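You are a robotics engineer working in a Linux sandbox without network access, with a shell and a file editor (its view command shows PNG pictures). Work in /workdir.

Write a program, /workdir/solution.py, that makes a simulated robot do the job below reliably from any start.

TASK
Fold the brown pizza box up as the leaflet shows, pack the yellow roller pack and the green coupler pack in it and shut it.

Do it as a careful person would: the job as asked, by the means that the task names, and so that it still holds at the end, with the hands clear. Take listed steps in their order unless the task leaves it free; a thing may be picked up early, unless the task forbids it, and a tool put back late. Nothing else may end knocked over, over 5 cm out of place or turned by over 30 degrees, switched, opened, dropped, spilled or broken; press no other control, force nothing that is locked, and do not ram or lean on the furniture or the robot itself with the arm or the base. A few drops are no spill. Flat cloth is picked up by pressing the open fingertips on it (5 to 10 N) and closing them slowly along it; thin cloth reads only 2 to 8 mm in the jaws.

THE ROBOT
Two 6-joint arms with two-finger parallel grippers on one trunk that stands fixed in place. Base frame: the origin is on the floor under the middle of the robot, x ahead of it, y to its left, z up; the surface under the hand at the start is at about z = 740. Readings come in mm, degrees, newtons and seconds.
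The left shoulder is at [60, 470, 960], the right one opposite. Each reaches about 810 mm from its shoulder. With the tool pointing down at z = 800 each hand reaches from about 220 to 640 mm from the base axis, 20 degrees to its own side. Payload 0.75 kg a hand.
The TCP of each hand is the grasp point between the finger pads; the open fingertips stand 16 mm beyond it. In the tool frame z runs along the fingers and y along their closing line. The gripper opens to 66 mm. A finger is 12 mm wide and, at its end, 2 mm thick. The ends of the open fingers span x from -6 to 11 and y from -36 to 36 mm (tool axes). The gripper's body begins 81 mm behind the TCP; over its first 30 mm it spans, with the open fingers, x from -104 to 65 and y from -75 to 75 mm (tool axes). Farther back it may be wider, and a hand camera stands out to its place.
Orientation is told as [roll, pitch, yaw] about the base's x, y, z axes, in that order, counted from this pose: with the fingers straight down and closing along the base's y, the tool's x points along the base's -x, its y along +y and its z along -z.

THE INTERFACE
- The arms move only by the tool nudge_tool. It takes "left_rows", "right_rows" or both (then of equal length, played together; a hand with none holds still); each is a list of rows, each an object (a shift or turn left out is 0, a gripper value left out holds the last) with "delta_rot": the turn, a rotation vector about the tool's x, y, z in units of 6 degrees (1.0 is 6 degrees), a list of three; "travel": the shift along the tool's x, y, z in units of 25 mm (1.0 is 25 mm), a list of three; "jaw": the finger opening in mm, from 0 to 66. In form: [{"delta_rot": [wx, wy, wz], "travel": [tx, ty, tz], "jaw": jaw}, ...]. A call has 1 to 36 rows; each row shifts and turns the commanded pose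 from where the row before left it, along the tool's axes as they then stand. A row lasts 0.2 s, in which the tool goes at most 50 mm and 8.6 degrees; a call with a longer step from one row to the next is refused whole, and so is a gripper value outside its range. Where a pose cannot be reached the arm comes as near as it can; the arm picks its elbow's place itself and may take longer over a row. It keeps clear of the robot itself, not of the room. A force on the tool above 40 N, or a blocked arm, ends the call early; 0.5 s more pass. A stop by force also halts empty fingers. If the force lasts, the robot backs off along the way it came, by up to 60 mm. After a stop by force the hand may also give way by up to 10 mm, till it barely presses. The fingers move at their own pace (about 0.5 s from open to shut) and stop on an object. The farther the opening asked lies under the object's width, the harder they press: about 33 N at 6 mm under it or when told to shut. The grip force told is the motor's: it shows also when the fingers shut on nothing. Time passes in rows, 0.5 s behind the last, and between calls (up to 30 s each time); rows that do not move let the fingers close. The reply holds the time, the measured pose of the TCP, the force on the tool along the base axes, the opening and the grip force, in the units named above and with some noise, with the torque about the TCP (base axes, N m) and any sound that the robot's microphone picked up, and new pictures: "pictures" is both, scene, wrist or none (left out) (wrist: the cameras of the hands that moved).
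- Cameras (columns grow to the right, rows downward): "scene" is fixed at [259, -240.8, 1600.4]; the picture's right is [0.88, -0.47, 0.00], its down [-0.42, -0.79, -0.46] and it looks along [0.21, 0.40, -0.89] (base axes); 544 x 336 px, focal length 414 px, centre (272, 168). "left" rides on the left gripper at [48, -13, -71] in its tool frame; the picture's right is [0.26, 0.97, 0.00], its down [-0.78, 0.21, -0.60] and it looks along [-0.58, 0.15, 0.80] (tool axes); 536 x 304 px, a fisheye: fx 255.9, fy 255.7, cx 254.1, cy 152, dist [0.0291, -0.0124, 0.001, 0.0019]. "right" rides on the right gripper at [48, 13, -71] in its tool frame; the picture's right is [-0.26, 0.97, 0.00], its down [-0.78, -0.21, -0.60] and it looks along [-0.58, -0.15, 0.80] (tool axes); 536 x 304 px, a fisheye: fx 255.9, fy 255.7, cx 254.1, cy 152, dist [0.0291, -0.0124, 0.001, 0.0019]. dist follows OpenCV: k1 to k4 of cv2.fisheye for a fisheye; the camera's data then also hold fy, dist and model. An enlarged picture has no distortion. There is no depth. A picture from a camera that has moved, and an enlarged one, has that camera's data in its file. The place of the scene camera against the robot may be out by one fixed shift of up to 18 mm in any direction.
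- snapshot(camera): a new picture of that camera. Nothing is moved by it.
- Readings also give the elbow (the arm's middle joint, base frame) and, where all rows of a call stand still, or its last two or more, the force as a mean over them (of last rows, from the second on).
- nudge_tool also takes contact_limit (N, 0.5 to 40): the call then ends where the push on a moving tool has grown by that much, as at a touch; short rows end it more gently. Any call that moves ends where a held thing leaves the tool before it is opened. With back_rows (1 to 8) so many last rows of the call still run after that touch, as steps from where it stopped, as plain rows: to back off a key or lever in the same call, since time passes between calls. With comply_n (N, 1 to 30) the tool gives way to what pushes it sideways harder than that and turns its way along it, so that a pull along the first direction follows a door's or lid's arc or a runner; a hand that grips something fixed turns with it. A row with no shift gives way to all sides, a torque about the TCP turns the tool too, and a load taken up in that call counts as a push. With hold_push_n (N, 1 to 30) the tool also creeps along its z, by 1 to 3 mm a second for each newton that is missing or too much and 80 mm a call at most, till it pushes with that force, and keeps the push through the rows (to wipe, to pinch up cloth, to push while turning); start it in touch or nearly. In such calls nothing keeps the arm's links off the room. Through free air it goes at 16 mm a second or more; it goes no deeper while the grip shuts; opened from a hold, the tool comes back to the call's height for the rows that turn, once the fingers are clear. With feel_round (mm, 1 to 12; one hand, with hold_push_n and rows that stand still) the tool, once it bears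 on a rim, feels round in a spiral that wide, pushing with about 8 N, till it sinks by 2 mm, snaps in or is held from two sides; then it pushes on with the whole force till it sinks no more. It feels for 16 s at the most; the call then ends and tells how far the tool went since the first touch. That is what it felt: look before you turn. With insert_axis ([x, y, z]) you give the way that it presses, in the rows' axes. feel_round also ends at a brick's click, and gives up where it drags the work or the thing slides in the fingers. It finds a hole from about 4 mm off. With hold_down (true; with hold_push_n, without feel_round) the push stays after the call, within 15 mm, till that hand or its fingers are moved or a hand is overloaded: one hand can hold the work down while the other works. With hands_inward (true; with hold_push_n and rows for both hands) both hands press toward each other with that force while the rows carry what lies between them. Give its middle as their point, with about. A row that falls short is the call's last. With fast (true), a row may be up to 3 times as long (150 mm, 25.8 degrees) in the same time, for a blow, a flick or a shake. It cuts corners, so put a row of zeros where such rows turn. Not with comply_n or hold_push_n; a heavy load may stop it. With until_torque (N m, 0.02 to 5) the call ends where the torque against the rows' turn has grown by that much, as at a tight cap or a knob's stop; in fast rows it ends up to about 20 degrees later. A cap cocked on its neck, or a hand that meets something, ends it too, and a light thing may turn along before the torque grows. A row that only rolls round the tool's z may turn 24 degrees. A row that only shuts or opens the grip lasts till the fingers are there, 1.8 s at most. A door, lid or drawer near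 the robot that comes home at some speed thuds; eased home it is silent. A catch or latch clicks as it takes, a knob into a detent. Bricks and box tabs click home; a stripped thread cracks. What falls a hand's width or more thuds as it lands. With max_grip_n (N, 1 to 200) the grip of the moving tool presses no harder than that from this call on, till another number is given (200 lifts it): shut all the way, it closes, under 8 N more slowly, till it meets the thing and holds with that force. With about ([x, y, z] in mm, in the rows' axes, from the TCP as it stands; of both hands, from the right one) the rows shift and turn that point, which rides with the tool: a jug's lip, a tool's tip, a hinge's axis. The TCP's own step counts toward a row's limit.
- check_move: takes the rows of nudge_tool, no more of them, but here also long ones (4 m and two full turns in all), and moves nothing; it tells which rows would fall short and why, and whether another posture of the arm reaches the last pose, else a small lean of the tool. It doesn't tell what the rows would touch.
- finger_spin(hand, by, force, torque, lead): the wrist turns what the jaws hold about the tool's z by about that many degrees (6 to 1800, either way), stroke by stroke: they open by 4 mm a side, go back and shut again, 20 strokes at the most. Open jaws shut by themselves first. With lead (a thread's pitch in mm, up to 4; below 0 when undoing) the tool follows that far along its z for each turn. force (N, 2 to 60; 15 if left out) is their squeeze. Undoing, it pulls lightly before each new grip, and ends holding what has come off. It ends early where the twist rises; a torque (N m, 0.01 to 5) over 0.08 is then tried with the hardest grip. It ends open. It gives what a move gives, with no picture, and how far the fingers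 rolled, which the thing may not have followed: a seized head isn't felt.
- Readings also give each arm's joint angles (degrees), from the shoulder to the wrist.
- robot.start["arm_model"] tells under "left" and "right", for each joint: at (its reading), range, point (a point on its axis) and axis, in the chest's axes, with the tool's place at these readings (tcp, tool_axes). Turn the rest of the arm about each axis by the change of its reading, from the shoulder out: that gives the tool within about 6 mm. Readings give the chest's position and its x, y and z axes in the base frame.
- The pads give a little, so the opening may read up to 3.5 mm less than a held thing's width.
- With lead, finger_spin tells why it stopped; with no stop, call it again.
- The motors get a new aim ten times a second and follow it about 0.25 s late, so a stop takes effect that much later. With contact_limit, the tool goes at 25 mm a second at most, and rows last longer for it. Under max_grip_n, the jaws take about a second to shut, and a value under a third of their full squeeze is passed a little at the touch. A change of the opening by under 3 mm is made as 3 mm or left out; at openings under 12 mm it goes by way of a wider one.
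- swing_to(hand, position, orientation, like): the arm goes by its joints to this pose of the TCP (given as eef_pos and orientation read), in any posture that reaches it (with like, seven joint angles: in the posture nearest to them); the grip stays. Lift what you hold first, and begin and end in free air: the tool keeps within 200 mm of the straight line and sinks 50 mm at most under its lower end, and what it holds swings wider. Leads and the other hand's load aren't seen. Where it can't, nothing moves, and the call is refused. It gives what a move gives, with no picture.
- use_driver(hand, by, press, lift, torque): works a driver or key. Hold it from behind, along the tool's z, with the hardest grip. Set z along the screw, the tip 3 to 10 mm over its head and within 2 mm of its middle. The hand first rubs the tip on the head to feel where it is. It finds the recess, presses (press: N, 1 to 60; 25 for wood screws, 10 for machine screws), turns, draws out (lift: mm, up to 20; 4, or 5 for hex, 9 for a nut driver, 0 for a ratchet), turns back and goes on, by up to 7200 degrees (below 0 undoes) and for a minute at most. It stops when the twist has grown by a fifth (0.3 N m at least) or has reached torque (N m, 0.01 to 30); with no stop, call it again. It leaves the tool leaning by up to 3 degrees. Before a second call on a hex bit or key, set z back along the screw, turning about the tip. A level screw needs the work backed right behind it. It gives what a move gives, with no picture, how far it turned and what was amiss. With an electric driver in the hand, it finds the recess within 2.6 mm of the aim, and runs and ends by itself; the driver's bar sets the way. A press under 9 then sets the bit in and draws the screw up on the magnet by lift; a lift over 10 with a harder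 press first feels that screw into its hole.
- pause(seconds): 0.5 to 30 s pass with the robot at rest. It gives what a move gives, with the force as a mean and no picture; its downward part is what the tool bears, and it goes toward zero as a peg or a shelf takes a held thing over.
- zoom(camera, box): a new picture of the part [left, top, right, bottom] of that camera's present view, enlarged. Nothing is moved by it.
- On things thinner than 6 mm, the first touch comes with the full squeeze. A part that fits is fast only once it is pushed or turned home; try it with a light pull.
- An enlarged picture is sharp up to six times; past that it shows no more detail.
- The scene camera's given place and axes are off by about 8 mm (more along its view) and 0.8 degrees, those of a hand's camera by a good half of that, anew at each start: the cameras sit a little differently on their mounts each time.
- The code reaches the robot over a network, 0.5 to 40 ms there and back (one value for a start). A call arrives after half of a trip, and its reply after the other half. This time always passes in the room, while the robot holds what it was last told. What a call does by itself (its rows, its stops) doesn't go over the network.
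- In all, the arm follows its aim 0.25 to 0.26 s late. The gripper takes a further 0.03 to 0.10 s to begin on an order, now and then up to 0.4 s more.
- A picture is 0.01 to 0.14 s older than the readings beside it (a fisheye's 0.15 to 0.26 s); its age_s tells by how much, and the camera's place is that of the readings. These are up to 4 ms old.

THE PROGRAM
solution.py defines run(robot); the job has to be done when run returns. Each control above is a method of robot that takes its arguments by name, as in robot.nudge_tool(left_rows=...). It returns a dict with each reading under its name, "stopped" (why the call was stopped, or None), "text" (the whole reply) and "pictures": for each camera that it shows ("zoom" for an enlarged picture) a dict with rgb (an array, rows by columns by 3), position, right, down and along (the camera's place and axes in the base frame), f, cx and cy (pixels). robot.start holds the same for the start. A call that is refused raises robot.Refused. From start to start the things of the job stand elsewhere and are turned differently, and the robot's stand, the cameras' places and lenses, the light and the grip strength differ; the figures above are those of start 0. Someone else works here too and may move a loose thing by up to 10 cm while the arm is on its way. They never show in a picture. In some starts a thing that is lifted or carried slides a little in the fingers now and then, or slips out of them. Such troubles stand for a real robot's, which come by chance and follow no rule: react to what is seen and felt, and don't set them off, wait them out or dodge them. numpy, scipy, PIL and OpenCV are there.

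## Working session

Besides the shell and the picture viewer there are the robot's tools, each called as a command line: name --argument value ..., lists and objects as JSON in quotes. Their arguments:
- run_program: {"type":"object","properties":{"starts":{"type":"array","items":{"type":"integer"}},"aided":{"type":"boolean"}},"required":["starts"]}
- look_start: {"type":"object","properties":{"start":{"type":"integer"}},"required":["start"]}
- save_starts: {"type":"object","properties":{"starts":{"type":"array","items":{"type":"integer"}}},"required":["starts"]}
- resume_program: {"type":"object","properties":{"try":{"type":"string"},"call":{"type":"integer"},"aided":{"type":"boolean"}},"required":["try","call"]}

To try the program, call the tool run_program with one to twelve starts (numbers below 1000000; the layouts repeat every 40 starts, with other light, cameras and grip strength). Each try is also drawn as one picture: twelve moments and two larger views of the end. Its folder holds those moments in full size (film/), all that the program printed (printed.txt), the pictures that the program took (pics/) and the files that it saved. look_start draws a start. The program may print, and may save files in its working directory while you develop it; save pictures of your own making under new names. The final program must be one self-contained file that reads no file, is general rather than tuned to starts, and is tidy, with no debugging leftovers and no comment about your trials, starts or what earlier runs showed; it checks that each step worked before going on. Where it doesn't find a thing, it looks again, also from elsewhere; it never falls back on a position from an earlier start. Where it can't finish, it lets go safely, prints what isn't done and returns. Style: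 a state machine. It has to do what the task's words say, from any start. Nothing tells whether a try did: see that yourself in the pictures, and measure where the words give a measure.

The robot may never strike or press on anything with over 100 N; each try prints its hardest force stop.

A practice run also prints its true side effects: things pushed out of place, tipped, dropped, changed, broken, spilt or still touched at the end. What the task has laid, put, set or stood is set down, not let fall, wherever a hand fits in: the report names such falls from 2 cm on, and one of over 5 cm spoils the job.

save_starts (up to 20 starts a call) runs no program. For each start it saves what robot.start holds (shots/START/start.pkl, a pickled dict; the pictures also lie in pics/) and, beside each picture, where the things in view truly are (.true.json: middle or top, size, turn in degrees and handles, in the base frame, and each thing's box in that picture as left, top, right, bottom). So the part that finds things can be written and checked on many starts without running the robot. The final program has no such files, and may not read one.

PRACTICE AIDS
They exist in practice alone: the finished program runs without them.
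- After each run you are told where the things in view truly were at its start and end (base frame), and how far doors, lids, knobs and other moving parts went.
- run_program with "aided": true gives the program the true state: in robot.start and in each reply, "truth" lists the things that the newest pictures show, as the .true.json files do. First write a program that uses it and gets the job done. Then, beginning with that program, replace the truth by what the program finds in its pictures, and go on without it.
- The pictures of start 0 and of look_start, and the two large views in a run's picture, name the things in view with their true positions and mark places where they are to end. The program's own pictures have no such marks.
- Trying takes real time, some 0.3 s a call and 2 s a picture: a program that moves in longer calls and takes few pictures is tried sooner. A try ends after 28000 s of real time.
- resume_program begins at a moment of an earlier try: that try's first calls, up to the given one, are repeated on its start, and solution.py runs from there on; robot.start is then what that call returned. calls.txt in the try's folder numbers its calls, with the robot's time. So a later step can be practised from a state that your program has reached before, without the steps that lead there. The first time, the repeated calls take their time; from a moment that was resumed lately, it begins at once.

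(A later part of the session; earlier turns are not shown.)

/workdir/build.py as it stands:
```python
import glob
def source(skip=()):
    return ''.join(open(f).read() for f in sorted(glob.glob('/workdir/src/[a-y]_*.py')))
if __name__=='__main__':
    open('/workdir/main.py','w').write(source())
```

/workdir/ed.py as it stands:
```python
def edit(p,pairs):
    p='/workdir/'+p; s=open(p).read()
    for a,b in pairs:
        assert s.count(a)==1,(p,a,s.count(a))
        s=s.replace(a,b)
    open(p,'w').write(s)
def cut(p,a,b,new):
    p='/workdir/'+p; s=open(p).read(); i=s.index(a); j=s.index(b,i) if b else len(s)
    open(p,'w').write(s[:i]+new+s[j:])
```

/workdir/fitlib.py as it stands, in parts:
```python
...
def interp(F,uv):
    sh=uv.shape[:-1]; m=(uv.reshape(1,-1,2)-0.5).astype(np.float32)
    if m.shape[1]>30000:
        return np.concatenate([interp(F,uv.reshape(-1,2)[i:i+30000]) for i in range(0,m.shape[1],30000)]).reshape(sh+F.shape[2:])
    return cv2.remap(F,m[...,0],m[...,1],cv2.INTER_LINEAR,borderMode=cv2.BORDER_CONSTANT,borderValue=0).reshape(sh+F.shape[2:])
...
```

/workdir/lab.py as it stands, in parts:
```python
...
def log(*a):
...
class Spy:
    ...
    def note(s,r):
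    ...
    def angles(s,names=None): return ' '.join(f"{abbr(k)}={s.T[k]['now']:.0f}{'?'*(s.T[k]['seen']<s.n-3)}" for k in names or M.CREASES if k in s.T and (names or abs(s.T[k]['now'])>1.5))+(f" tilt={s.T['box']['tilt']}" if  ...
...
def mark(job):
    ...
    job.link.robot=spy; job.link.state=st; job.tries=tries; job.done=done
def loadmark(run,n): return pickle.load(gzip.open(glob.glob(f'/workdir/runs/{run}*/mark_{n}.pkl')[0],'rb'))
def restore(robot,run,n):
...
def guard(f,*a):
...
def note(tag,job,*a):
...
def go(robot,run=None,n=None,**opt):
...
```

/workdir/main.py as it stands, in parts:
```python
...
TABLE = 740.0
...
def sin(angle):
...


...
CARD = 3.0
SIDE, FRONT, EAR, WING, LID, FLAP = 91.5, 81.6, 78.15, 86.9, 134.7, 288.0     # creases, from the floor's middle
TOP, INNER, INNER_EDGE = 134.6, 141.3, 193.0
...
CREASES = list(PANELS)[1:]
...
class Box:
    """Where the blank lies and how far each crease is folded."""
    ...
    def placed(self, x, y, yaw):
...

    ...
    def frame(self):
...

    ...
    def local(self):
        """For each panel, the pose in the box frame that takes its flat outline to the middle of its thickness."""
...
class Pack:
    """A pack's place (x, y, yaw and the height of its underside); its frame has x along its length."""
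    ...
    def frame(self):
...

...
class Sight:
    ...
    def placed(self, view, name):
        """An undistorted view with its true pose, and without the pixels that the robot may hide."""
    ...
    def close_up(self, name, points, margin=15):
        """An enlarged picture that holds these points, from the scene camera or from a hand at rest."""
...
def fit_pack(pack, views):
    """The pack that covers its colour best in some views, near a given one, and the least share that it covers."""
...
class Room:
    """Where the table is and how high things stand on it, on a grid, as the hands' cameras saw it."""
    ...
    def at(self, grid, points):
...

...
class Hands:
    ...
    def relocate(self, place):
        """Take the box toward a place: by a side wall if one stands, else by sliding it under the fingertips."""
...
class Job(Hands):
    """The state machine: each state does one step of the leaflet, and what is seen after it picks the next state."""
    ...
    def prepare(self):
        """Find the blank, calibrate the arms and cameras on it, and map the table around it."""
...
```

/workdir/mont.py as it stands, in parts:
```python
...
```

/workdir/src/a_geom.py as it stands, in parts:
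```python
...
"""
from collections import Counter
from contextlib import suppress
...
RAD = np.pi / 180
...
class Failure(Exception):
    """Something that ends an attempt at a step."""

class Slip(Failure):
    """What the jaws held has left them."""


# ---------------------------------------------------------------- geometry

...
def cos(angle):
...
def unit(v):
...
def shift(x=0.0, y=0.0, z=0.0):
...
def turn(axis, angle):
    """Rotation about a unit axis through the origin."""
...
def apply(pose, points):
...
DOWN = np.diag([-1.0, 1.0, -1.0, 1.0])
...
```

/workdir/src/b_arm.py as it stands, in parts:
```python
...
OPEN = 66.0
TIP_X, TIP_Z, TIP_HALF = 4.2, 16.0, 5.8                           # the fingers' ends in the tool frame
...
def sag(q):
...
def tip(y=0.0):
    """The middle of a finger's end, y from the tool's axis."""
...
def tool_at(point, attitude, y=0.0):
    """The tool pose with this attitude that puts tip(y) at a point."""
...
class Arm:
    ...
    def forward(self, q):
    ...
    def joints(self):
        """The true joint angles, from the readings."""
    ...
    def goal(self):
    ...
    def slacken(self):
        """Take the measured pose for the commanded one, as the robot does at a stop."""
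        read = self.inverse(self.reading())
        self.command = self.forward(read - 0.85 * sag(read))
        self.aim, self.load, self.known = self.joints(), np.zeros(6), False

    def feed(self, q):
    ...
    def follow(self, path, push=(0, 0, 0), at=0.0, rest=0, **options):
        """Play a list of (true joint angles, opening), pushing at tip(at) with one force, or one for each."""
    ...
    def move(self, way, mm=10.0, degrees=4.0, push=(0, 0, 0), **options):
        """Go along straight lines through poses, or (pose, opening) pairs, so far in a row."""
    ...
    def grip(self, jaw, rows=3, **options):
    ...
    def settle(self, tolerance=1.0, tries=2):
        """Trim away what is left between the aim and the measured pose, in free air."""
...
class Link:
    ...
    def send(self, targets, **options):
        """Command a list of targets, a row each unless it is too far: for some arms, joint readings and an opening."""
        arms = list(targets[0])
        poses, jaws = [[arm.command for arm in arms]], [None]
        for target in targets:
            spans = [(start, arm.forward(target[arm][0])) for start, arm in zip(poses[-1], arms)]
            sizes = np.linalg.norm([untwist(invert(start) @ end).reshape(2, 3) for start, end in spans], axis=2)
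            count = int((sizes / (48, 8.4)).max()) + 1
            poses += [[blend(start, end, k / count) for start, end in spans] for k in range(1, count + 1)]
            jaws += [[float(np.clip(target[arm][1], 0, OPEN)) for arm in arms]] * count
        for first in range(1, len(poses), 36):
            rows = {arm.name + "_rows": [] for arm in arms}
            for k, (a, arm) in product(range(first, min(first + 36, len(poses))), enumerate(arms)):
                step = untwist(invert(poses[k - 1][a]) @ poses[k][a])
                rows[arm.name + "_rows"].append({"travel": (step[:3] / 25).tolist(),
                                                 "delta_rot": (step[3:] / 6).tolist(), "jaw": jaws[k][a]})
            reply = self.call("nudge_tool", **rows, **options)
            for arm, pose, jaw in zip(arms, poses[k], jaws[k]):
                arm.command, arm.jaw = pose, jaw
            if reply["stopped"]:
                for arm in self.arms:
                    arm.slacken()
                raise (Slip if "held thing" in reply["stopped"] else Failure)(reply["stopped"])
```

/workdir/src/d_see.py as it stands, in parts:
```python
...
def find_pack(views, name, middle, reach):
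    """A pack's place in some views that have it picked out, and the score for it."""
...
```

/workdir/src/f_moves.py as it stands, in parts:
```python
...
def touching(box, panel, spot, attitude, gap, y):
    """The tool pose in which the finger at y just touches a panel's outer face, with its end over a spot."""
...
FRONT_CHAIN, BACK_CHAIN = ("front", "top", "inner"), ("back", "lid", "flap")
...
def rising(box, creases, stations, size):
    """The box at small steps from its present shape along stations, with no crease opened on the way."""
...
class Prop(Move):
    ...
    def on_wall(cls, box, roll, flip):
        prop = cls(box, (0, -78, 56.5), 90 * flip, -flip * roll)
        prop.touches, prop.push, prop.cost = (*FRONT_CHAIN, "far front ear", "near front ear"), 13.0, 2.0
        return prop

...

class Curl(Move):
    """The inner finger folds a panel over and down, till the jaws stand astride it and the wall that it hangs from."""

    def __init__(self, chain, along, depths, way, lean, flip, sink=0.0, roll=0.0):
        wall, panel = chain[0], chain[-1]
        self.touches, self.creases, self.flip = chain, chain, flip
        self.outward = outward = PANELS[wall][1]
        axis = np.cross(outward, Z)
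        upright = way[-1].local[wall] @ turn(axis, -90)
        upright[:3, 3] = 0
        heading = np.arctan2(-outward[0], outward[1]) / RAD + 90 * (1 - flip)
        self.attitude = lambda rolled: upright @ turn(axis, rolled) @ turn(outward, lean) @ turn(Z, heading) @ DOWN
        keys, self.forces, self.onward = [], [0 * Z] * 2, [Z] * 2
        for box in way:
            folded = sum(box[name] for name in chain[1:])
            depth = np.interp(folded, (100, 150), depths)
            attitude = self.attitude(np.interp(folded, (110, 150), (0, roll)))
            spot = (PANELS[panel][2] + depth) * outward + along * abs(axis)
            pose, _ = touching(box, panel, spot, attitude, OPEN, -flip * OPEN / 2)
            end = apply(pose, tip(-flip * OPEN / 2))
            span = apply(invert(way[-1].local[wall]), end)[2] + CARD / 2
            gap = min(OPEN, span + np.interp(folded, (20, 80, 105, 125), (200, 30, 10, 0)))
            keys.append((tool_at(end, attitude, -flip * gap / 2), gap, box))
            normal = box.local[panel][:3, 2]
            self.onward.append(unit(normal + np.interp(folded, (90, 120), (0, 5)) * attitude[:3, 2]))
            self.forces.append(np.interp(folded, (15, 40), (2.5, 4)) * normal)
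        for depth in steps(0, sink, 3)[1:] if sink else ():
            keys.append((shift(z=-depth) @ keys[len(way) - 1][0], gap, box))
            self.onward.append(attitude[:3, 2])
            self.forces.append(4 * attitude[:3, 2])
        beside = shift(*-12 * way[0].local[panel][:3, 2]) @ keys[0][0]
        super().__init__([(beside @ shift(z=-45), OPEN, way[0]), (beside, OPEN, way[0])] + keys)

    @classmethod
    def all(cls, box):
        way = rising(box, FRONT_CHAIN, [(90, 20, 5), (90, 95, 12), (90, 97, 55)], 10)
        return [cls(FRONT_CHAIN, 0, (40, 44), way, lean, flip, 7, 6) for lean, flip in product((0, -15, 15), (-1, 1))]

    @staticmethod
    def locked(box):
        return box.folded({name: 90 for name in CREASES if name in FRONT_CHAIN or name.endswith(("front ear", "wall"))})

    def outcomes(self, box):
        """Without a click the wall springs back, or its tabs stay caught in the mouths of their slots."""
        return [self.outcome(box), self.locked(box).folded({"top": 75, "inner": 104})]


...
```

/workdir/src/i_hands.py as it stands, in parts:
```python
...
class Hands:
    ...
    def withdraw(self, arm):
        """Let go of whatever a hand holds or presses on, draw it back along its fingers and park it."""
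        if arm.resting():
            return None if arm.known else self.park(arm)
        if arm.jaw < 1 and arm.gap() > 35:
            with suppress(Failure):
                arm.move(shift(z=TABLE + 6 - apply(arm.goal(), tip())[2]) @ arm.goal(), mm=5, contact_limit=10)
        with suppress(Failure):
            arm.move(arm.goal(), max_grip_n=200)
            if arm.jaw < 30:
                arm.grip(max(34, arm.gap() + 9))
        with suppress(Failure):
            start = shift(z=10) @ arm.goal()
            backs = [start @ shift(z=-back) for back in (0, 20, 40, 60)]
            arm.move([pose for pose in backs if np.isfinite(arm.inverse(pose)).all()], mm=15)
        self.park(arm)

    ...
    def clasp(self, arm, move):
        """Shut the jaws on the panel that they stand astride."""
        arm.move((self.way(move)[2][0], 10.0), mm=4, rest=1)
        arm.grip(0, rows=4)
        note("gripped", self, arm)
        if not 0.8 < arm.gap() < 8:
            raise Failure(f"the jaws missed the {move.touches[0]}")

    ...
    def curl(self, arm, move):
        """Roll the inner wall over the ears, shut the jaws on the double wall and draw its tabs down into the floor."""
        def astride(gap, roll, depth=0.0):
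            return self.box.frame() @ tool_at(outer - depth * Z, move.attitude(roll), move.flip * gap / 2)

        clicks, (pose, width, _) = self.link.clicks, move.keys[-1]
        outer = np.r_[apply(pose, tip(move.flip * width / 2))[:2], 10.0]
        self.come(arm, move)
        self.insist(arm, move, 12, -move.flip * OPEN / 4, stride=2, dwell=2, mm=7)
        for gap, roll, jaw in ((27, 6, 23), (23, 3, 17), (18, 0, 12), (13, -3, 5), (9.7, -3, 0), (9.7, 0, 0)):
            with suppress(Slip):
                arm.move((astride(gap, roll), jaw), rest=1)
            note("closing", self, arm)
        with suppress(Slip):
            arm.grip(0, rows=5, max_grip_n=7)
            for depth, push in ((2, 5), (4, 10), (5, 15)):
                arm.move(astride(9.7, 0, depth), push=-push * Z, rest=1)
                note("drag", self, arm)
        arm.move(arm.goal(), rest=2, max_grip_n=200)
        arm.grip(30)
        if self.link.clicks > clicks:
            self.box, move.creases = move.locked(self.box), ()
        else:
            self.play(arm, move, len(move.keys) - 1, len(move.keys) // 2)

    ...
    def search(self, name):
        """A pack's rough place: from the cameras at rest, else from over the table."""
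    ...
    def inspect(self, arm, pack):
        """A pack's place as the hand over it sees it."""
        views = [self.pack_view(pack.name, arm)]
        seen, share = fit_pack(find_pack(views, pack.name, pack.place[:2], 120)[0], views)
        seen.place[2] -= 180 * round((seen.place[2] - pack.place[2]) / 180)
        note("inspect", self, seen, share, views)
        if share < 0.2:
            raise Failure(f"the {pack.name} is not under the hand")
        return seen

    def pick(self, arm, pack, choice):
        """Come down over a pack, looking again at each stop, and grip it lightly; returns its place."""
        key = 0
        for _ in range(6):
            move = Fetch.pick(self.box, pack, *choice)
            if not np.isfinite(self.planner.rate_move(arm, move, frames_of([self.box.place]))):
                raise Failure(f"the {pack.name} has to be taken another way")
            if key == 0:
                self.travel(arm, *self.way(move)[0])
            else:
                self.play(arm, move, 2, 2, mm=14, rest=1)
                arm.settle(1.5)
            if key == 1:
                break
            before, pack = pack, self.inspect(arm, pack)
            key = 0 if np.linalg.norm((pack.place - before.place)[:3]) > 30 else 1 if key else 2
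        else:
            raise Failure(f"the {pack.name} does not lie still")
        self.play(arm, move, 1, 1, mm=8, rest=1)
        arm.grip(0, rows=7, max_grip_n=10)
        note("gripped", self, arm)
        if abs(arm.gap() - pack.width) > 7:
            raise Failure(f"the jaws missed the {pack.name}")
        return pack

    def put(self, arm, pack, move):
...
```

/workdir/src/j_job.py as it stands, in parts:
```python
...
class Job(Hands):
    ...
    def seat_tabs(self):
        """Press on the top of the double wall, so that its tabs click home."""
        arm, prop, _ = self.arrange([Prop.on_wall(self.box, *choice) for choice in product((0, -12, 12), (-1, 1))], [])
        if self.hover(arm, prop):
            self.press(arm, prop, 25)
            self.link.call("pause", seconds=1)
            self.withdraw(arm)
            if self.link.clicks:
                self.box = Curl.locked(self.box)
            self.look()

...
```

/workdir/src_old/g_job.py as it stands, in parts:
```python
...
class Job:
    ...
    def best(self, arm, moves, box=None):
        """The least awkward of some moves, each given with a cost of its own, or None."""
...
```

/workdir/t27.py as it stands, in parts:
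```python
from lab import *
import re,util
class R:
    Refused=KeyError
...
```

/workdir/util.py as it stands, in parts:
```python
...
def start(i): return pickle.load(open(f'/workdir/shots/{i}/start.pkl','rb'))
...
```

View /workdir/view/m.png

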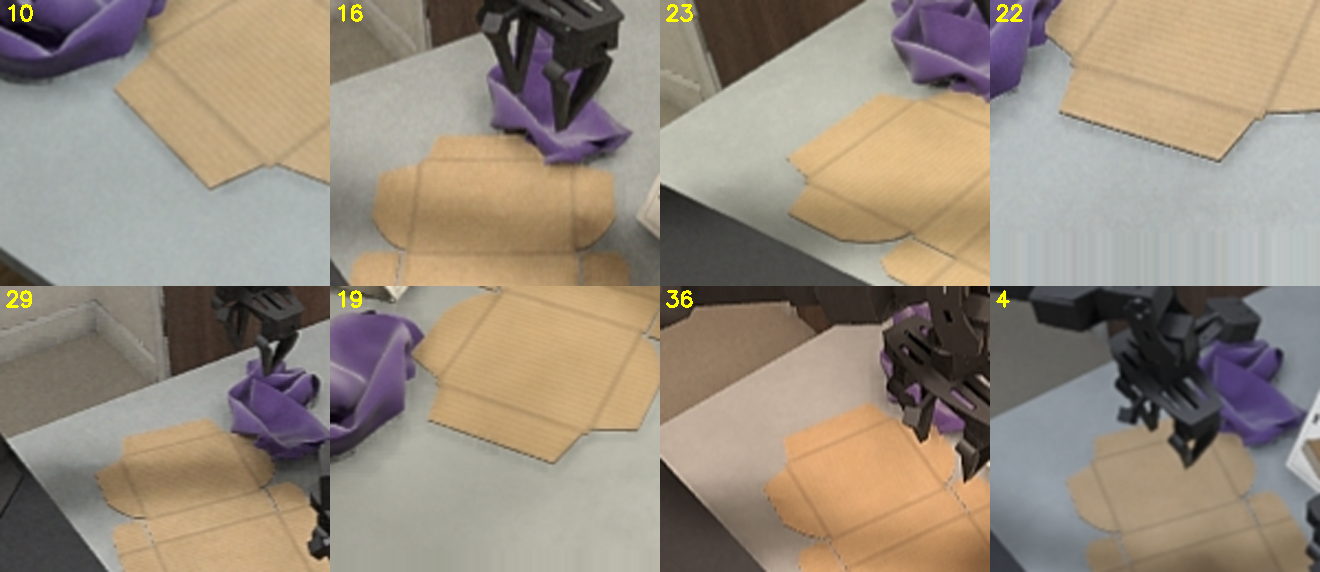

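```bash
cd /workdir && python3 - <<'EOF'
from ed import *
edit('src/a_geom.py',[('''

class Slip(Failure):
    """What the jaws held has left them."""
''',''),('from collections import Counter','import re\nfrom collections import Counter')])
edit('src/b_arm.py',[
('''        self.command = self.forward(read - 0.85 * sag(read))
        self.aim, self.load, self.known = self.joints(), np.zeros(6), False
''','''        self.command, self.known = self.forward(read - 0.85 * sag(read)), False
'''),
('''        """Command a list of targets, a row each unless it is too far: for some arms, joint readings and an opening."""
        arms = list(targets[0])
        poses, jaws = [[arm.command for arm in arms]], [None]
        for target in targets:
''','''        """Command a list of targets, a row each unless it is too far: for some arms, joint readings and an opening.

        Card that slides between the jaws stops a call as if it had been lost; then the remaining targets follow.
        """
        arms = list(targets[0])
        poses, jaws, numbers = [[arm.command for arm in arms]], [None], [None]
        for number, target in enumerate(targets):
'''),
('''for arm in arms]] * count
''','''for arm in arms]] * count
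            numbers += [number] * count
'''),
('''                raise (Slip if "held thing" in reply["stopped"] else Failure)(reply["stopped"])''',
'''                if slip := re.search(r"row (\\d+).*held thing", reply["stopped"]):
                    remaining = targets[numbers[min(k, first - 1 + int(slip[1]))] + 1:]
                    return self.send(remaining, **options) if remaining else None
                for arm in self.arms:
                    arm.aim, arm.load = arm.joints(), np.zeros(6)
                raise Failure(reply["stopped"])'''),
])
edit('src/i_hands.py',[
('''            with suppress(Slip):
                arm.move((astride(gap, roll), jaw), rest=1)
''','''            arm.move((astride(gap, roll), jaw), rest=1)
'''),
('''        with suppress(Slip):
            arm.grip(0, rows=5, max_grip_n=7)
            for depth, push in ((2, 5), (4, 10), (5, 15)):
                arm.move(astride(9.7, 0, depth), push=-push * Z, rest=1)
                note("drag", self, arm)
''','''        arm.grip(0, rows=5, max_grip_n=7)
        for depth, push in ((2, 5), (4, 10), (5, 15)):
            arm.move(astride(9.7, 0, depth), push=-push * Z, rest=1)
            note("drag", self, arm)
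'''),
('''            arm.move(arm.goal(), max_grip_n=200)
            if arm.jaw < 30:
''','''            arm.move(arm.goal(), max_grip_n=200)
        with suppress(Failure):
            if arm.jaw < 30:
'''),
('''        arm.move((self.way(move)[2][0], 10.0), mm=4, rest=1)
        arm.grip(0, rows=4)
''','''        arm.move((self.way(move)[2][0], 34.0), mm=6, rest=1)
        arm.grip(0, rows=6)
'''),
('''        arm.settle(1.5)
        arm.move(shift(z=-1) @ end''','''        if abs(arm.gap() - pack.width) > 7:
            raise Failure(f"the {pack.name} slipped out of the jaws")
        arm.settle(1.5)
        arm.move(shift(z=-1) @ end'''),
('''        seen, share = fit_pack(find_pack(views, pack.name, pack.place[:2], 120)[0], views)
''','''        found = find_pack(views, pack.name, pack.place[:2], 120)[0]
        fits = [fit_pack(guess, views) for guess in (pack, found, Pack(pack.name, found.place + (0, 0, 90, 0)))]
        seen, share = fits[np.argmax([share for _, share in fits] + np.array([0.05, 0, 0]))]
'''),
])
edit('src/f_moves.py',[
('''        prop = cls(box, (0, -78, 56.5), 90 * flip, -flip * roll)
        prop.touches, prop.push, prop.cost = (*FRONT_CHAIN, "far front ear", "near front ear"), 13.0, 2.0
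''','''        prop = cls(box, (0, -77.5 + TIP_HALF * cos(roll) * np.sign(roll), 56.5), 90 * flip, -flip * roll)
        prop.touches, prop.push = (*FRONT_CHAIN, "far front ear", "near front ear"), 13.0
        prop.cost = 2 + max(0, roll - 30) / 4
'''),
])
cut('src/f_moves.py','class Curl(Move):','    @staticmethod\n    def locked','''class Curl(Move):
    """The inner finger wipes the inner wall over and down, while the outer one keeps the front wall upright.

    Where the two walls make a hook already, the outer finger raises the front wall first.
    """

    touches = creases = FRONT_CHAIN

    def __init__(self, way, lean, flip):
        self.lean, self.flip = lean, flip
        keys, self.forces, self.onward = [], [0 * Z] * 2, [Z] * 2
        for box in way:
            folded = box["top"] + box["inner"]
            if folded > 70 and box["front"] < 89:
                self.onward.append(box.local["front"][:3, 2])
                self.forces.append(3 * self.onward[-1])
                pose, _ = touching(box, "front", (0, -FRONT - 42, 0), self.attitude(-35), OPEN, flip * OPEN / 2)
                keys.append((pose, OPEN, box))
                continue
            depth, roll = np.interp(folded, (30, 75, 100, 150), (40, 24, 24, 44)), np.interp(folded, (100, 150), (-20, 6))
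            attitude, normal = self.attitude(roll), box.local["inner"][:3, 2]
            pose, _ = touching(box, "inner", (0, -INNER - depth, 0), attitude, OPEN, -flip * OPEN / 2)
            end = apply(pose, tip(-flip * OPEN / 2))
            span = (end[1] + FRONT + CARD / 2) / cos(roll)
            gap = min(OPEN, span + np.interp(folded, (30, 60, 90, 110), (200, 30, 6, 0))) if box["front"] > 89 else OPEN
            keys.append((tool_at(end, attitude, -flip * gap / 2), gap, box))
            self.onward.append(unit(normal + np.interp(folded, (90, 120), (0, 5)) * attitude[:3, 2]))
            self.forces.append(np.interp(folded, (15, 75, 100, 150), (2.5, 6, 6, 4)) * normal)
        for depth in (2.5, 5, 7):
            keys.append((shift(z=-depth) @ keys[len(way) - 1][0], gap, box))
            self.onward.append(attitude[:3, 2])
            self.forces.append(4 * attitude[:3, 2])
        beside = shift(*-11 * self.onward[2]) @ keys[0][0]
        super().__init__([(beside @ shift(z=-45), OPEN, way[0]), (beside, OPEN, way[0])] + keys)

    def attitude(self, roll):
        """The tool astride the front wall, its top rolled inward."""
        return turn(X, -roll) @ turn(Y, -self.lean) @ turn(Z, 90 + 90 * self.flip) @ DOWN @ turn(Z, 0)

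    @classmethod
    def all(cls, box):
        way = rising(box, FRONT_CHAIN, [(88, 20, 5), (90, 20, 5), (90, 95, 12), (90, 97, 55)], 10)
        return [cls(way, lean, flip) for lean, flip in product((0, -15, 15), (-1, 1))]

''')
edit('src/f_moves.py',[(' @ DOWN @ turn(Z, 0)',' @ DOWN')])
edit('src/j_job.py',[('product((0, -12, 12), (-1, 1))], [])','product((0, 12, 24), (-1, 1))], [])')])
EOF
cat > t33.py <<'EOF'
from lab import *
for flip in(-1,1):
    old=turn(-X,6)@turn(-Y,15)@turn(Z,np.arctan2(0,-1)/RAD+90*(1-flip))@DOWN; c=Curl.all(Box().folded({'front':50}))[0]; c.lean,c.flip=15,flip; print(np.allclose(old,c.attitude(6)))
for st in((51,10,7),(52,30,58)):
    b=Box().folded({**dict(zip(FRONT_CHAIN,st)),**{k:87 for k in CREASES if k.endswith(('ear','wall'))}}); m=Curl.all(b)[1]; print(st,m.crowding)
    for p,g,s in m.keys[::1 if st[1]>20 else 2]: print('  ',[round(s[k]) for k in FRONT_CHAIN],'in',apply(p,tip(-m.flip*g/2))[1:].round().tolist(),'out',apply(p,tip(m.flip*g/2))[1:].round().tolist(),round(g))
EOF
python3 t33.py
```

```text
True
True
(51, 10, 7) 0.0
   [51, 10, 7] in [-167.0, 121.0] out [-229.0, 98.0] 66
   [51, 10, 7] in [-141.0, 82.0] out [-203.0, 60.0] 66
   [66, 14, 7] in [-112.0, 96.0] out [-174.0, 73.0] 66
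   [81, 18, 7] in [-81.0, 100.0] out [-143.0, 77.0] 66
   [90, 20, 7] in [-62.0, 97.0] out [-125.0, 75.0] 66
   [90, 39, 8] in [-54.0, 84.0] out [-116.0, 61.0] 66
   [90, 58, 10] in [-52.0, 70.0] out [-106.0, 50.0] 58
   [90, 76, 11] in [-51.0, 59.0] out [-91.0, 44.0] 42
   [90, 95, 12] in [-49.0, 48.0] out [-84.0, 37.0] 37
   [90, 96, 29] in [-46.0, 36.0] out [-83.0, 31.0] 37
   [90, 97, 46] in [-49.0, 22.0] out [-83.0, 23.0] 34
   [90, 97, 55] in [-53.0, 13.0] out [-83.0, 16.0] 30
   [90, 97, 55] in [-53.0, 9.0] out [-83.0, 12.0] 30
(52, 30, 58) 0.0
   [52, 30, 58] in [-89.0, 102.0] out [-143.0, 64.0] 66
   [52, 30, 58] in [-63.0, 65.0] out [-117.0, 27.0] 66
   [52, 30, 58] in [-55.0, 72.0] out [-109.0, 34.0] 66
   [61, 30, 58] in [-49.0, 75.0] out [-103.0, 38.0] 66
   [70, 30, 58] in [-43.0, 78.0] out [-97.0, 40.0] 66
   [79, 30, 58] in [-37.0, 80.0] out [-91.0, 42.0] 66
   [88, 30, 58] in [-31.0, 81.0] out [-85.0, 43.0] 66
   [90, 30, 58] in [-54.0, 63.0] out [-90.0, 50.0] 38
   [90, 39, 58] in [-53.0, 58.0] out [-87.0, 46.0] 35
   [90, 49, 58] in [-51.0, 53.0] out [-84.0, 43.0] 35
   [90, 58, 58] in [-48.0, 46.0] out [-83.0, 39.0] 36
   [90, 67, 58] in [-47.0, 39.0] out [-83.0, 34.0] 37
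   [90, 76, 58] in [-47.0, 31.0] out [-83.0, 29.0] 36
   [90, 86, 58] in [-49.0, 22.0] out [-83.0, 24.0] 34
   [90, 95, 58] in [-54.0, 15.0] out [-83.0, 18.0] 30
   [90, 97, 58] in [-55.0, 14.0] out [-83.0, 17.0] 28
   [90, 97, 58] in [-55.0, 12.0] out [-83.0, 15.0] 28
   [90, 97, 58] in [-55.0, 9.0] out [-83.0, 12.0] 28
   [90, 97, 58] in [-55.0, 7.0] out [-83.0, 10.0] 28
```

```bash
cd /workdir && cat >> lab.py <<'EOF'
def which(robot,cands):
    for run,n in cands:
        t=float([l for l in open(f'/workdir/runs/{run}/calls.txt') if l.startswith(f'{n} ')][0].split()[1])
        if abs(t-robot.start['time'])<6: return run+'/',n
    raise KeyError(robot.start['time'])
EOF
sed -i "s#glob.glob(f'/workdir/runs/{run}\*/mark_{n}.pkl')#glob.glob(f'/workdir/runs/{run}'+('' if run[-1]=='/' else '*/')+f'mark_{n}.pkl')#" lab.py
cat > solution.py <<'EOF'
import sys; sys.path.insert(0,'/workdir')
from lab import *
def cloth(robot):
    job=Job(Spy(robot)); job.prepare(); mark(job); room=job.planner.room; c=Room.GRID[room.heights[5]==60]; c=c[np.linalg.norm(c-np.median(c,axis=0),axis=1)<130]
    pts=np.c_[c,np.full(len(c),TABLE+20)]
    def pic(n): cv2.imwrite(n,job.sight.close_up('scene',pts,25).rgb[...,::-1].astype(np.uint8))
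    pic('c0.png'); b=job.box; best=(-1,)
    for a in range(0,360,15):
        p=b.place+(60*cos(a),60*sin(a),0); P=apply(b.placed(*p).frame(),b.skeleton)
        if not (room.at(room.heights[0],P)==28).any(): best=max(best,(np.linalg.norm(c[:,None]-P[:,:2],axis=2).min(),a,p.tolist()))
    log('go',b.place,best); job.relocate(np.array(best[2])); pic('c1.png'); log(job.link.robot.angles()); mark(job)
def run(robot):
    if robot.start['time']<1: guard(cloth,robot)
    else: go(robot,*which(robot,[('079_start14',428),('079_start14',486)]),verbose=True,override=False,stop=lambda job,name: name=='raise_lid' or max(job.tries.values())>2)
EOF
python3 build.py
```

```text
(no output)
```

run_program --starts '[16,29,10,23]' --aided true

```text
start 16: the program ran to its end; ended at 149 s after 93 calls; force stops 0; side effects: none; picture: runs/080_start16/film.png
truly, at the start (base frame, mm): brown pizza box middle [275.0, 159.0, 742.0], turned -33.0 degrees; yellow roller pack middle [414.0, -170.0, 757.0], turned 92.0 degrees; brown pizza box inside top [276.0, 160.0, 743.0], turned -33.0 degrees; green coupler pack middle [304.0, -175.0, 757.0], turned 92.0 degrees; brown pizza box back wall middle [334.0, 249.0, 742.0], turned to 0.1 degrees (shut 90.0, open 0.0); brown pizza box right back ear middle [432.0, 184.0, 742.0], turned to 0.0 degrees (shut 90.0, open 0.0); brown pizza box right side middle [374.0, 94.0, 742.0], turned to -0.0 degrees (shut 90.0, open 0.0); brown pizza box lid middle [391.0, 335.0, 743.0], turned to 0.8 degrees (shut 90.0, open 0.0); brown pizza box right lid wing middle [482.0, 279.0, 743.0], turned to -0.0 degrees (shut 90.0, open 0.0); brown pizza box left back ear middle [235.0, 313.0, 741.0], turned to 0.0 degrees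 (shut 90.0, open 0.0); small plywood board middle [359.0, -172.0, 744.0], turned 92.0 degrees; brown pizza box left side middle [176.0, 224.0, 742.0], turned to -0.0 degrees (shut 90.0, open 0.0); brown pizza box front wall middle [215.0, 68.0, 742.0], turned to -0.0 degrees (shut 90.0, open 0.0); brown pizza box right front ear middle [314.0, 4.0, 742.0], turned to 0.0 degrees (shut 90.0, open 0.0); brown pizza box left lid wing middle [303.0, 397.0, 743.0], turned to -0.0 degrees (shut 90.0, open 0.0); brown pizza box wall top middle [199.0, 43.0, 742.0], turned to 0.0 degrees (shut 90.0, open 0.0)
truly, at the end (base frame, mm): brown pizza box middle [262.0, 118.0, 742.0], turned -33.0 degrees; yellow roller pack middle [414.0, -170.0, 757.0], turned 92.0 degrees; brown pizza box inside top [263.0, 120.0, 743.0], turned -33.0 degrees; green coupler pack middle [304.0, -175.0, 757.0], turned 92.0 degrees; cross coupler middle [445.0, -335.0, 753.0], turned -45.0 degrees; small plywood board middle [359.0, -172.0, 744.0], turned 92.0 degrees; teal gear motor middle [445.0, -436.0, 758.0], turned -90.0 degrees; nylon spacer middle [540.0, -330.0, 758.0], turned -90.0 degrees; nylon spacer middle [540.0, -360.0, 758.0], turned -90.0 degrees; pin rack middle [540.0, -375.0, 747.0], turned -90.0 degrees; roller post middle [615.0, -308.0, 760.0], turned -90.0 degrees; brown pizza box right front ear middle [302.0, -36.0, 742.0], turned to 0.1 degrees (shut 90.0, open 0.0); roller post middle [615.0, -356.0, 760.0], turned -90.0 degrees; brown pizza box left lid wing middle [290.0, 357.0, 742.0], turned to -0.0 degrees (shut 90.0, open 0.0); brown pizza box lid flap middle [432.0, 377.0, 743.0], turned to 0.1 degrees (shut 90.0, open 0.0); brown pizza box inner wall middle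 [170.0, -22.0, 742.0], turned to -0.0 degrees (shut 90.0, open 0.0)
truly, parts that move: brown pizza box back wall turns from 90 (shut) to 0 (open) degrees: 0.1 at the start, 0 to 0.2 on the way, 0 at the end; brown pizza box right back ear turns from 90 (shut) to 0 (open) degrees: 0 at the start, 0 to 0.2 on the way, 0.2 at the end; brown pizza box right side turns from 90 (shut) to 0 (open) degrees: -0 at the start, -0 to -0 on the way, 0 at the end; brown pizza box lid turns from 90 (shut) to 0 (open) degrees: 0.8 at the start, 0.5 to 0.8 on the way, 0.5 at the end; brown pizza box right lid wing turns from 90 (shut) to 0 (open) degrees: -0 at the start, -0 to -0 on the way, -0 at the end; brown pizza box left back ear turns from 90 (shut) to 0 (open) degrees: 0 at the start, 0 to 0 on the way, 0 at the end; brown pizza box left side turns from 90 (shut) to 0 (open) degrees: -0 at the start, -0 to -0 on the way, 0 at the end; brown pizza box front wall turns from 90 (shut) to 0 (open) degrees: -0 at the start, -0 to -0 on the way, 0 at the end

start 29: the program ran to its end; ended at 161 s after 93 calls; force stops 0; side effects: none; picture: runs/080_start29/film.png
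truly, at the start (base frame, mm): brown pizza box middle [358.0, 205.0, 742.0], turned -13.0 degrees; yellow roller pack middle [314.0, -142.0, 757.0], turned -113.0 degrees; brown pizza box inside top [358.0, 207.0, 743.0], turned -13.0 degrees; green coupler pack middle [415.0, -185.0, 757.0], turned -113.0 degrees; small plywood board middle [364.0, -164.0, 744.0], turned -113.0 degrees; brown pizza box right back ear middle [497.0, 283.0, 742.0], turned to -0.0 degrees (shut 90.0, open 0.0); brown pizza box back wall middle [382.0, 310.0, 742.0], turned to 0.1 degrees (shut 90.0, open 0.0); brown pizza box right lid wing middle [510.0, 390.0, 742.0], turned to 0.0 degrees (shut 90.0, open 0.0); brown pizza box lid middle [405.0, 411.0, 742.0], turned to 0.0 degrees (shut 90.0, open 0.0); brown pizza box inner wall middle [320.0, 42.0, 742.0], turned to 0.0 degrees (shut 90.0, open 0.0); brown pizza box right side middle [473.0, 179.0, 742.0], turned to -0.0 degrees (shut 90.0, open 0.0); brown pizza box wall top middle [327.0, 70.0, 742.0], turned to 0.0 degrees (shut 90.0, open 0.0); brown pizza box front wall middle [333.0, 99.0, 742.0], turned to -0.0 degrees (shut 90.0, open 0.0); purple cloth middle [602.0, 462.0, 756.0], its own corners [[618.0, 584.0, 741.0], [665.0, 459.0, 741.0], [532.0, 389.0, 740.0], [514.0, 417.0, 740.0]], 26% lying open; brown pizza box right front ear middle [449.0, 74.0, 742.0], turned to -0.0 degrees (shut 90.0, open 0.0); brown pizza box left back ear middle [266.0, 336.0, 742.0], turned to -0.0 degrees (shut 90.0, open 0.0)
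truly, at the end (base frame, mm): brown pizza box middle [302.0, 193.0, 742.0], turned -15.0 degrees; yellow roller pack middle [314.0, -142.0, 757.0], turned -113.0 degrees; brown pizza box inside top [302.0, 194.0, 743.0], turned -15.0 degrees; green coupler pack middle [415.0, -185.0, 757.0], turned -113.0 degrees; cross coupler middle [495.0, -335.0, 753.0], turned -45.0 degrees; teal gear motor middle [495.0, -436.0, 758.0], turned -90.0 degrees; small plywood board middle [364.0, -164.0, 744.0], turned -113.0 degrees; brown pizza box lid flap middle [381.0, 492.0, 743.0], turned to -0.0 degrees (shut 90.0, open 0.0); nylon spacer middle [590.0, -330.0, 758.0], turned -90.0 degrees; nylon spacer middle [590.0, -360.0, 758.0], turned -90.0 degrees; brown pizza box left lid wing middle [253.0, 427.0, 742.0], turned to -0.0 degrees (shut 90.0, open 0.0); brass thumb nut middle [590.0, -390.0, 754.0], turned -90.0 degrees; pin rack middle [590.0, -375.0, 747.0], turned -90.0 degrees; brass thumb nut middle [590.0, -420.0, 754.0], turned -90.0 degrees; brown pizza box lid middle [356.0, 397.0, 742.0], turned to 0.0 degrees (shut 90.0, open 0.0); roller post middle [665.0, -308.0, 760.0], turned -90.0 degrees
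truly, parts that move: brown pizza box right back ear turns from 90 (shut) to 0 (open) degrees: -0 at the start, -0 to -0 on the way, 0 at the end; brown pizza box back wall turns from 90 (shut) to 0 (open) degrees: 0.1 at the start, 0.1 to 0.3 on the way, 0.3 at the end; brown pizza box right lid wing turns from 90 (shut) to 0 (open) degrees: 0 at the start, 0 to 0.2 on the way, 0.2 at the end; brown pizza box lid turns from 90 (shut) to 0 (open) degrees: 0 at the start, 0 to 0.1 on the way, 0 at the end; brown pizza box inner wall turns from 90 (shut) to 0 (open) degrees: 0 at the start, 0 to 0 on the way, 0 at the end; brown pizza box right side turns from 90 (shut) to 0 (open) degrees: -0 at the start, -0 to -0 on the way, 0 at the end; brown pizza box wall top turns from 90 (shut) to 0 (open) degrees: 0 at the start, 0 to 0 on the way, 0 at the end; brown pizza box front wall turns from 90 (shut) to 0 (open) degrees: -0 at the start, -0 to 0.1 on the way, 0 at the end

start 10: the program ran to its end; ended at 151 s after 93 calls; force stops 0; side effects: none; picture: runs/080_start10/film.png
truly, at the start (base frame, mm): brown pizza box middle [393.0, 93.0, 742.0], turned -14.0 degrees; yellow roller pack middle [382.0, -277.0, 757.0], turned -85.0 degrees; brown pizza box inside top [393.0, 95.0, 743.0], turned -14.0 degrees; green coupler pack middle [491.0, -267.0, 757.0], turned -85.0 degrees; small plywood board middle [436.0, -272.0, 744.0], turned -85.0 degrees; brown pizza box left side middle [278.0, 121.0, 742.0], turned to 0.0 degrees (shut 90.0, open 0.0); brown pizza box front wall middle [367.0, -12.0, 742.0], turned to -0.0 degrees (shut 90.0, open 0.0); brown pizza box left front ear middle [252.0, 17.0, 742.0], turned to 0.0 degrees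 (shut 90.0, open 0.0); brown pizza box back wall middle [419.0, 198.0, 742.0], turned to 0.1 degrees (shut 90.0, open 0.0); brown pizza box wall top middle [359.0, -41.0, 742.0], turned to 0.0 degrees (shut 90.0, open 0.0); brown pizza box left back ear middle [304.0, 226.0, 742.0], turned to -0.0 degrees (shut 90.0, open 0.0); brown pizza box inner wall middle [352.0, -70.0, 742.0], turned to 0.0 degrees (shut 90.0, open 0.0); brown pizza box right side middle [507.0, 64.0, 742.0], turned to -0.0 degrees (shut 90.0, open 0.0); brown pizza box right front ear middle [481.0, -40.0, 742.0], turned to -0.0 degrees (shut 90.0, open 0.0); cross coupler middle [545.0, -435.0, 753.0], turned -45.0 degrees; brown pizza box right back ear middle [533.0, 169.0, 742.0], turned to -0.0 degrees (shut 90.0, open 0.0)
truly, at the end (base frame, mm): brown pizza box middle [331.0, 96.0, 742.0], turned -17.0 degrees; yellow roller pack middle [382.0, -277.0, 757.0], turned -85.0 degrees; brown pizza box inside top [332.0, 97.0, 743.0], turned -17.0 degrees; green coupler pack middle [491.0, -267.0, 757.0], turned -85.0 degrees; small plywood board middle [436.0, -272.0, 744.0], turned -85.0 degrees; brown pizza box lid middle [392.0, 298.0, 742.0], turned to 0.2 degrees (shut 90.0, open 0.0); brown pizza box back wall middle [362.0, 199.0, 742.0], turned to 0.0 degrees (shut 90.0, open 0.0); brown pizza box left lid wing middle [290.0, 332.0, 742.0], turned to -0.0 degrees (shut 90.0, open 0.0); brown pizza box left back ear middle [249.0, 233.0, 742.0], turned to 0.0 degrees (shut 90.0, open 0.0); brown pizza box inner wall middle [283.0, -65.0, 742.0], turned to -0.0 degrees (shut 90.0, open 0.0); cross coupler middle [545.0, -435.0, 753.0], turned -45.0 degrees; brown pizza box right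 front ear middle [414.0, -41.0, 742.0], turned to 0.0 degrees (shut 90.0, open 0.0); brown pizza box right lid wing middle [496.0, 271.0, 742.0], turned to 0.4 degrees (shut 90.0, open 0.0); brown pizza box lid flap middle [420.0, 392.0, 742.0], turned to -0.0 degrees (shut 90.0, open 0.0); brown pizza box wall top middle [292.0, -37.0, 742.0], turned to -0.0 degrees (shut 90.0, open 0.0); brown pizza box right back ear middle [475.0, 165.0, 742.0], turned to 0.0 degrees (shut 90.0, open 0.0)
truly, parts that move: brown pizza box left side turns from 90 (shut) to 0 (open) degrees: 0 at the start, 0 to 0.1 on the way, 0.1 at the end; brown pizza box front wall turns from 90 (shut) to 0 (open) degrees: -0 at the start, -0 to -0 on the way, 0 at the end; brown pizza box left front ear turns from 90 (shut) to 0 (open) degrees: 0 at the start, 0 to 0 on the way, 0 at the end; brown pizza box back wall turns from 90 (shut) to 0 (open) degrees: 0.1 at the start, 0 to 0.3 on the way, 0 at the end; brown pizza box wall top turns from 90 (shut) to 0 (open) degrees: 0 at the start, 0 to 0 on the way, -0 at the end; brown pizza box left back ear turns from 90 (shut) to 0 (open) degrees: -0 at the start, -0 to -0 on the way, 0 at the end; brown pizza box inner wall turns from 90 (shut) to 0 (open) degrees: 0 at the start, 0 to 0 on the way, -0 at the end; brown pizza box right side turns from 90 (shut) to 0 (open) degrees: -0 at the start, -0 to -0 on the way, 0 at the end

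start 23: the program ran to its end; ended at 166 s after 93 calls; force stops 0; side effects: none; picture: runs/080_start23/film.png
truly, at the start (base frame, mm): brown pizza box middle [394.0, 51.0, 742.0], turned -2.0 degrees; yellow roller pack middle [329.0, -218.0, 757.0], turned -88.0 degrees; brown pizza box inside top [394.0, 52.0, 743.0], turned -2.0 degrees; green coupler pack middle [439.0, -215.0, 757.0], turned -88.0 degrees; brown pizza box left side middle [276.0, 54.0, 742.0], turned to 0.0 degrees (shut 90.0, open 0.0); brown pizza box front wall middle [391.0, -58.0, 742.0], turned to -0.0 degrees (shut 90.0, open 0.0); brown pizza box back wall middle [397.0, 159.0, 742.0], turned to 0.1 degrees (shut 90.0, open 0.0); brown pizza box left front ear middle [273.0, -53.0, 742.0], turned to 0.0 degrees (shut 90.0, open 0.0); brown pizza box left back ear middle [279.0, 162.0, 742.0], turned to -0.0 degrees (shut 90.0, open 0.0); small plywood board middle [384.0, -216.0, 744.0], turned -88.0 degrees; brown pizza box wall top middle [390.0, -88.0, 742.0], turned to 0.0 degrees (shut 90.0, open 0.0); cross coupler middle [495.0, -435.0, 753.0], turned -45.0 degrees; brown pizza box right side middle [512.0, 47.0, 742.0], turned to -0.0 degrees (shut 90.0, open 0.0); brown pizza box inner wall middle [389.0, -117.0, 742.0], turned to 0.0 degrees (shut 90.0, open 0.0); brown pizza box right front ear middle [509.0, -60.0, 742.0], turned to -0.0 degrees (shut 90.0, open 0.0); brown pizza box right back ear middle [515.0, 155.0, 742.0], turned to -0.0 degrees (shut 90.0, open 0.0)
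truly, at the end (base frame, mm): brown pizza box middle [337.0, 37.0, 742.0], turned -4.0 degrees; yellow roller pack middle [329.0, -218.0, 757.0], turned -88.0 degrees; brown pizza box inside top [337.0, 39.0, 743.0], turned -4.0 degrees; green coupler pack middle [439.0, -215.0, 757.0], turned -88.0 degrees; small plywood board middle [384.0, -216.0, 744.0], turned -88.0 degrees; brown pizza box inner wall middle [326.0, -130.0, 742.0], turned to -0.0 degrees (shut 90.0, open 0.0); brown pizza box wall top middle [328.0, -101.0, 742.0], turned to 0.0 degrees (shut 90.0, open 0.0); cross coupler middle [495.0, -435.0, 753.0], turned -45.0 degrees; brown pizza box front wall middle [330.0, -71.0, 742.0], turned to 0.0 degrees (shut 90.0, open 0.0); brown pizza box right front ear middle [448.0, -78.0, 742.0], turned to 0.0 degrees (shut 90.0, open 0.0); brown pizza box left front ear middle [212.0, -63.0, 742.0], turned to 0.0 degrees (shut 90.0, open 0.0); nylon spacer middle [590.0, -430.0, 758.0], turned -90.0 degrees; nylon spacer middle [590.0, -460.0, 758.0], turned -90.0 degrees; teal gear motor middle [495.0, -536.0, 758.0], turned -90.0 degrees; brown pizza box lid flap middle [357.0, 346.0, 743.0], turned to -0.0 degrees (shut 90.0, open 0.0); pin rack middle [590.0, -475.0, 747.0], turned -90.0 degrees
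truly, parts that move: brown pizza box left side turns from 90 (shut) to 0 (open) degrees: 0 at the start, 0 to 0 on the way, 0 at the end; brown pizza box front wall turns from 90 (shut) to 0 (open) degrees: -0 at the start, -0 to -0 on the way, 0 at the end; brown pizza box back wall turns from 90 (shut) to 0 (open) degrees: 0.1 at the start, 0.1 to 0.3 on the way, 0.2 at the end; brown pizza box left front ear turns from 90 (shut) to 0 (open) degrees: 0 at the start, 0 to 0 on the way, 0 at the end; brown pizza box left back ear turns from 90 (shut) to 0 (open) degrees: -0 at the start, -0 to -0 on the way, 0 at the end; brown pizza box wall top turns from 90 (shut) to 0 (open) degrees: 0 at the start, 0 to 0 on the way, 0 at the end; brown pizza box right side turns from 90 (shut) to 0 (open) degrees: -0 at the start, -0 to -0 on the way, 0 at the end; brown pizza box inner wall turns from 90 (shut) to 0 (open) degrees: 0 at the start, 0 to 0 on the way, -0 at the end
```

```bash
cd /workdir && python3 mont.py view/m.png 4 0.62 runs/080_start{16,29,10,23}/c0.png runs/080_start{16,29,10,23}/c1.png; python3 -c "
import cv2; im=cv2.imread('view/m.png'); print(im.shape); cv2.imwrite('view/m.png',cv2.resize(im,(1500,int(1500*im.shape[0]/im.shape[1]))))"; grep -h "^go" runs/080_*/log.txt | cut -c1-110
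```

```text
(416, 1348, 3)
go [395.8  97.5 -13.3] (np.float64(63.78761925970363), 180, [335.84799984042985, 97.52760551998469, -13.250961
go [272.9 154.  -33.4] (np.float64(70.50514178297202), 240, [242.90048062317075, 102.03473965936992, -33.36190
go [392.   53.2  -1.2] (np.float64(64.10430525469383), 195, [334.07689865569523, 37.66533660142105, -1.1708501
go [359.1 206.1 -12.7] (np.float64(58.14722421460287), 195, [301.13515148961346, 190.60237754157336, -12.70158
```

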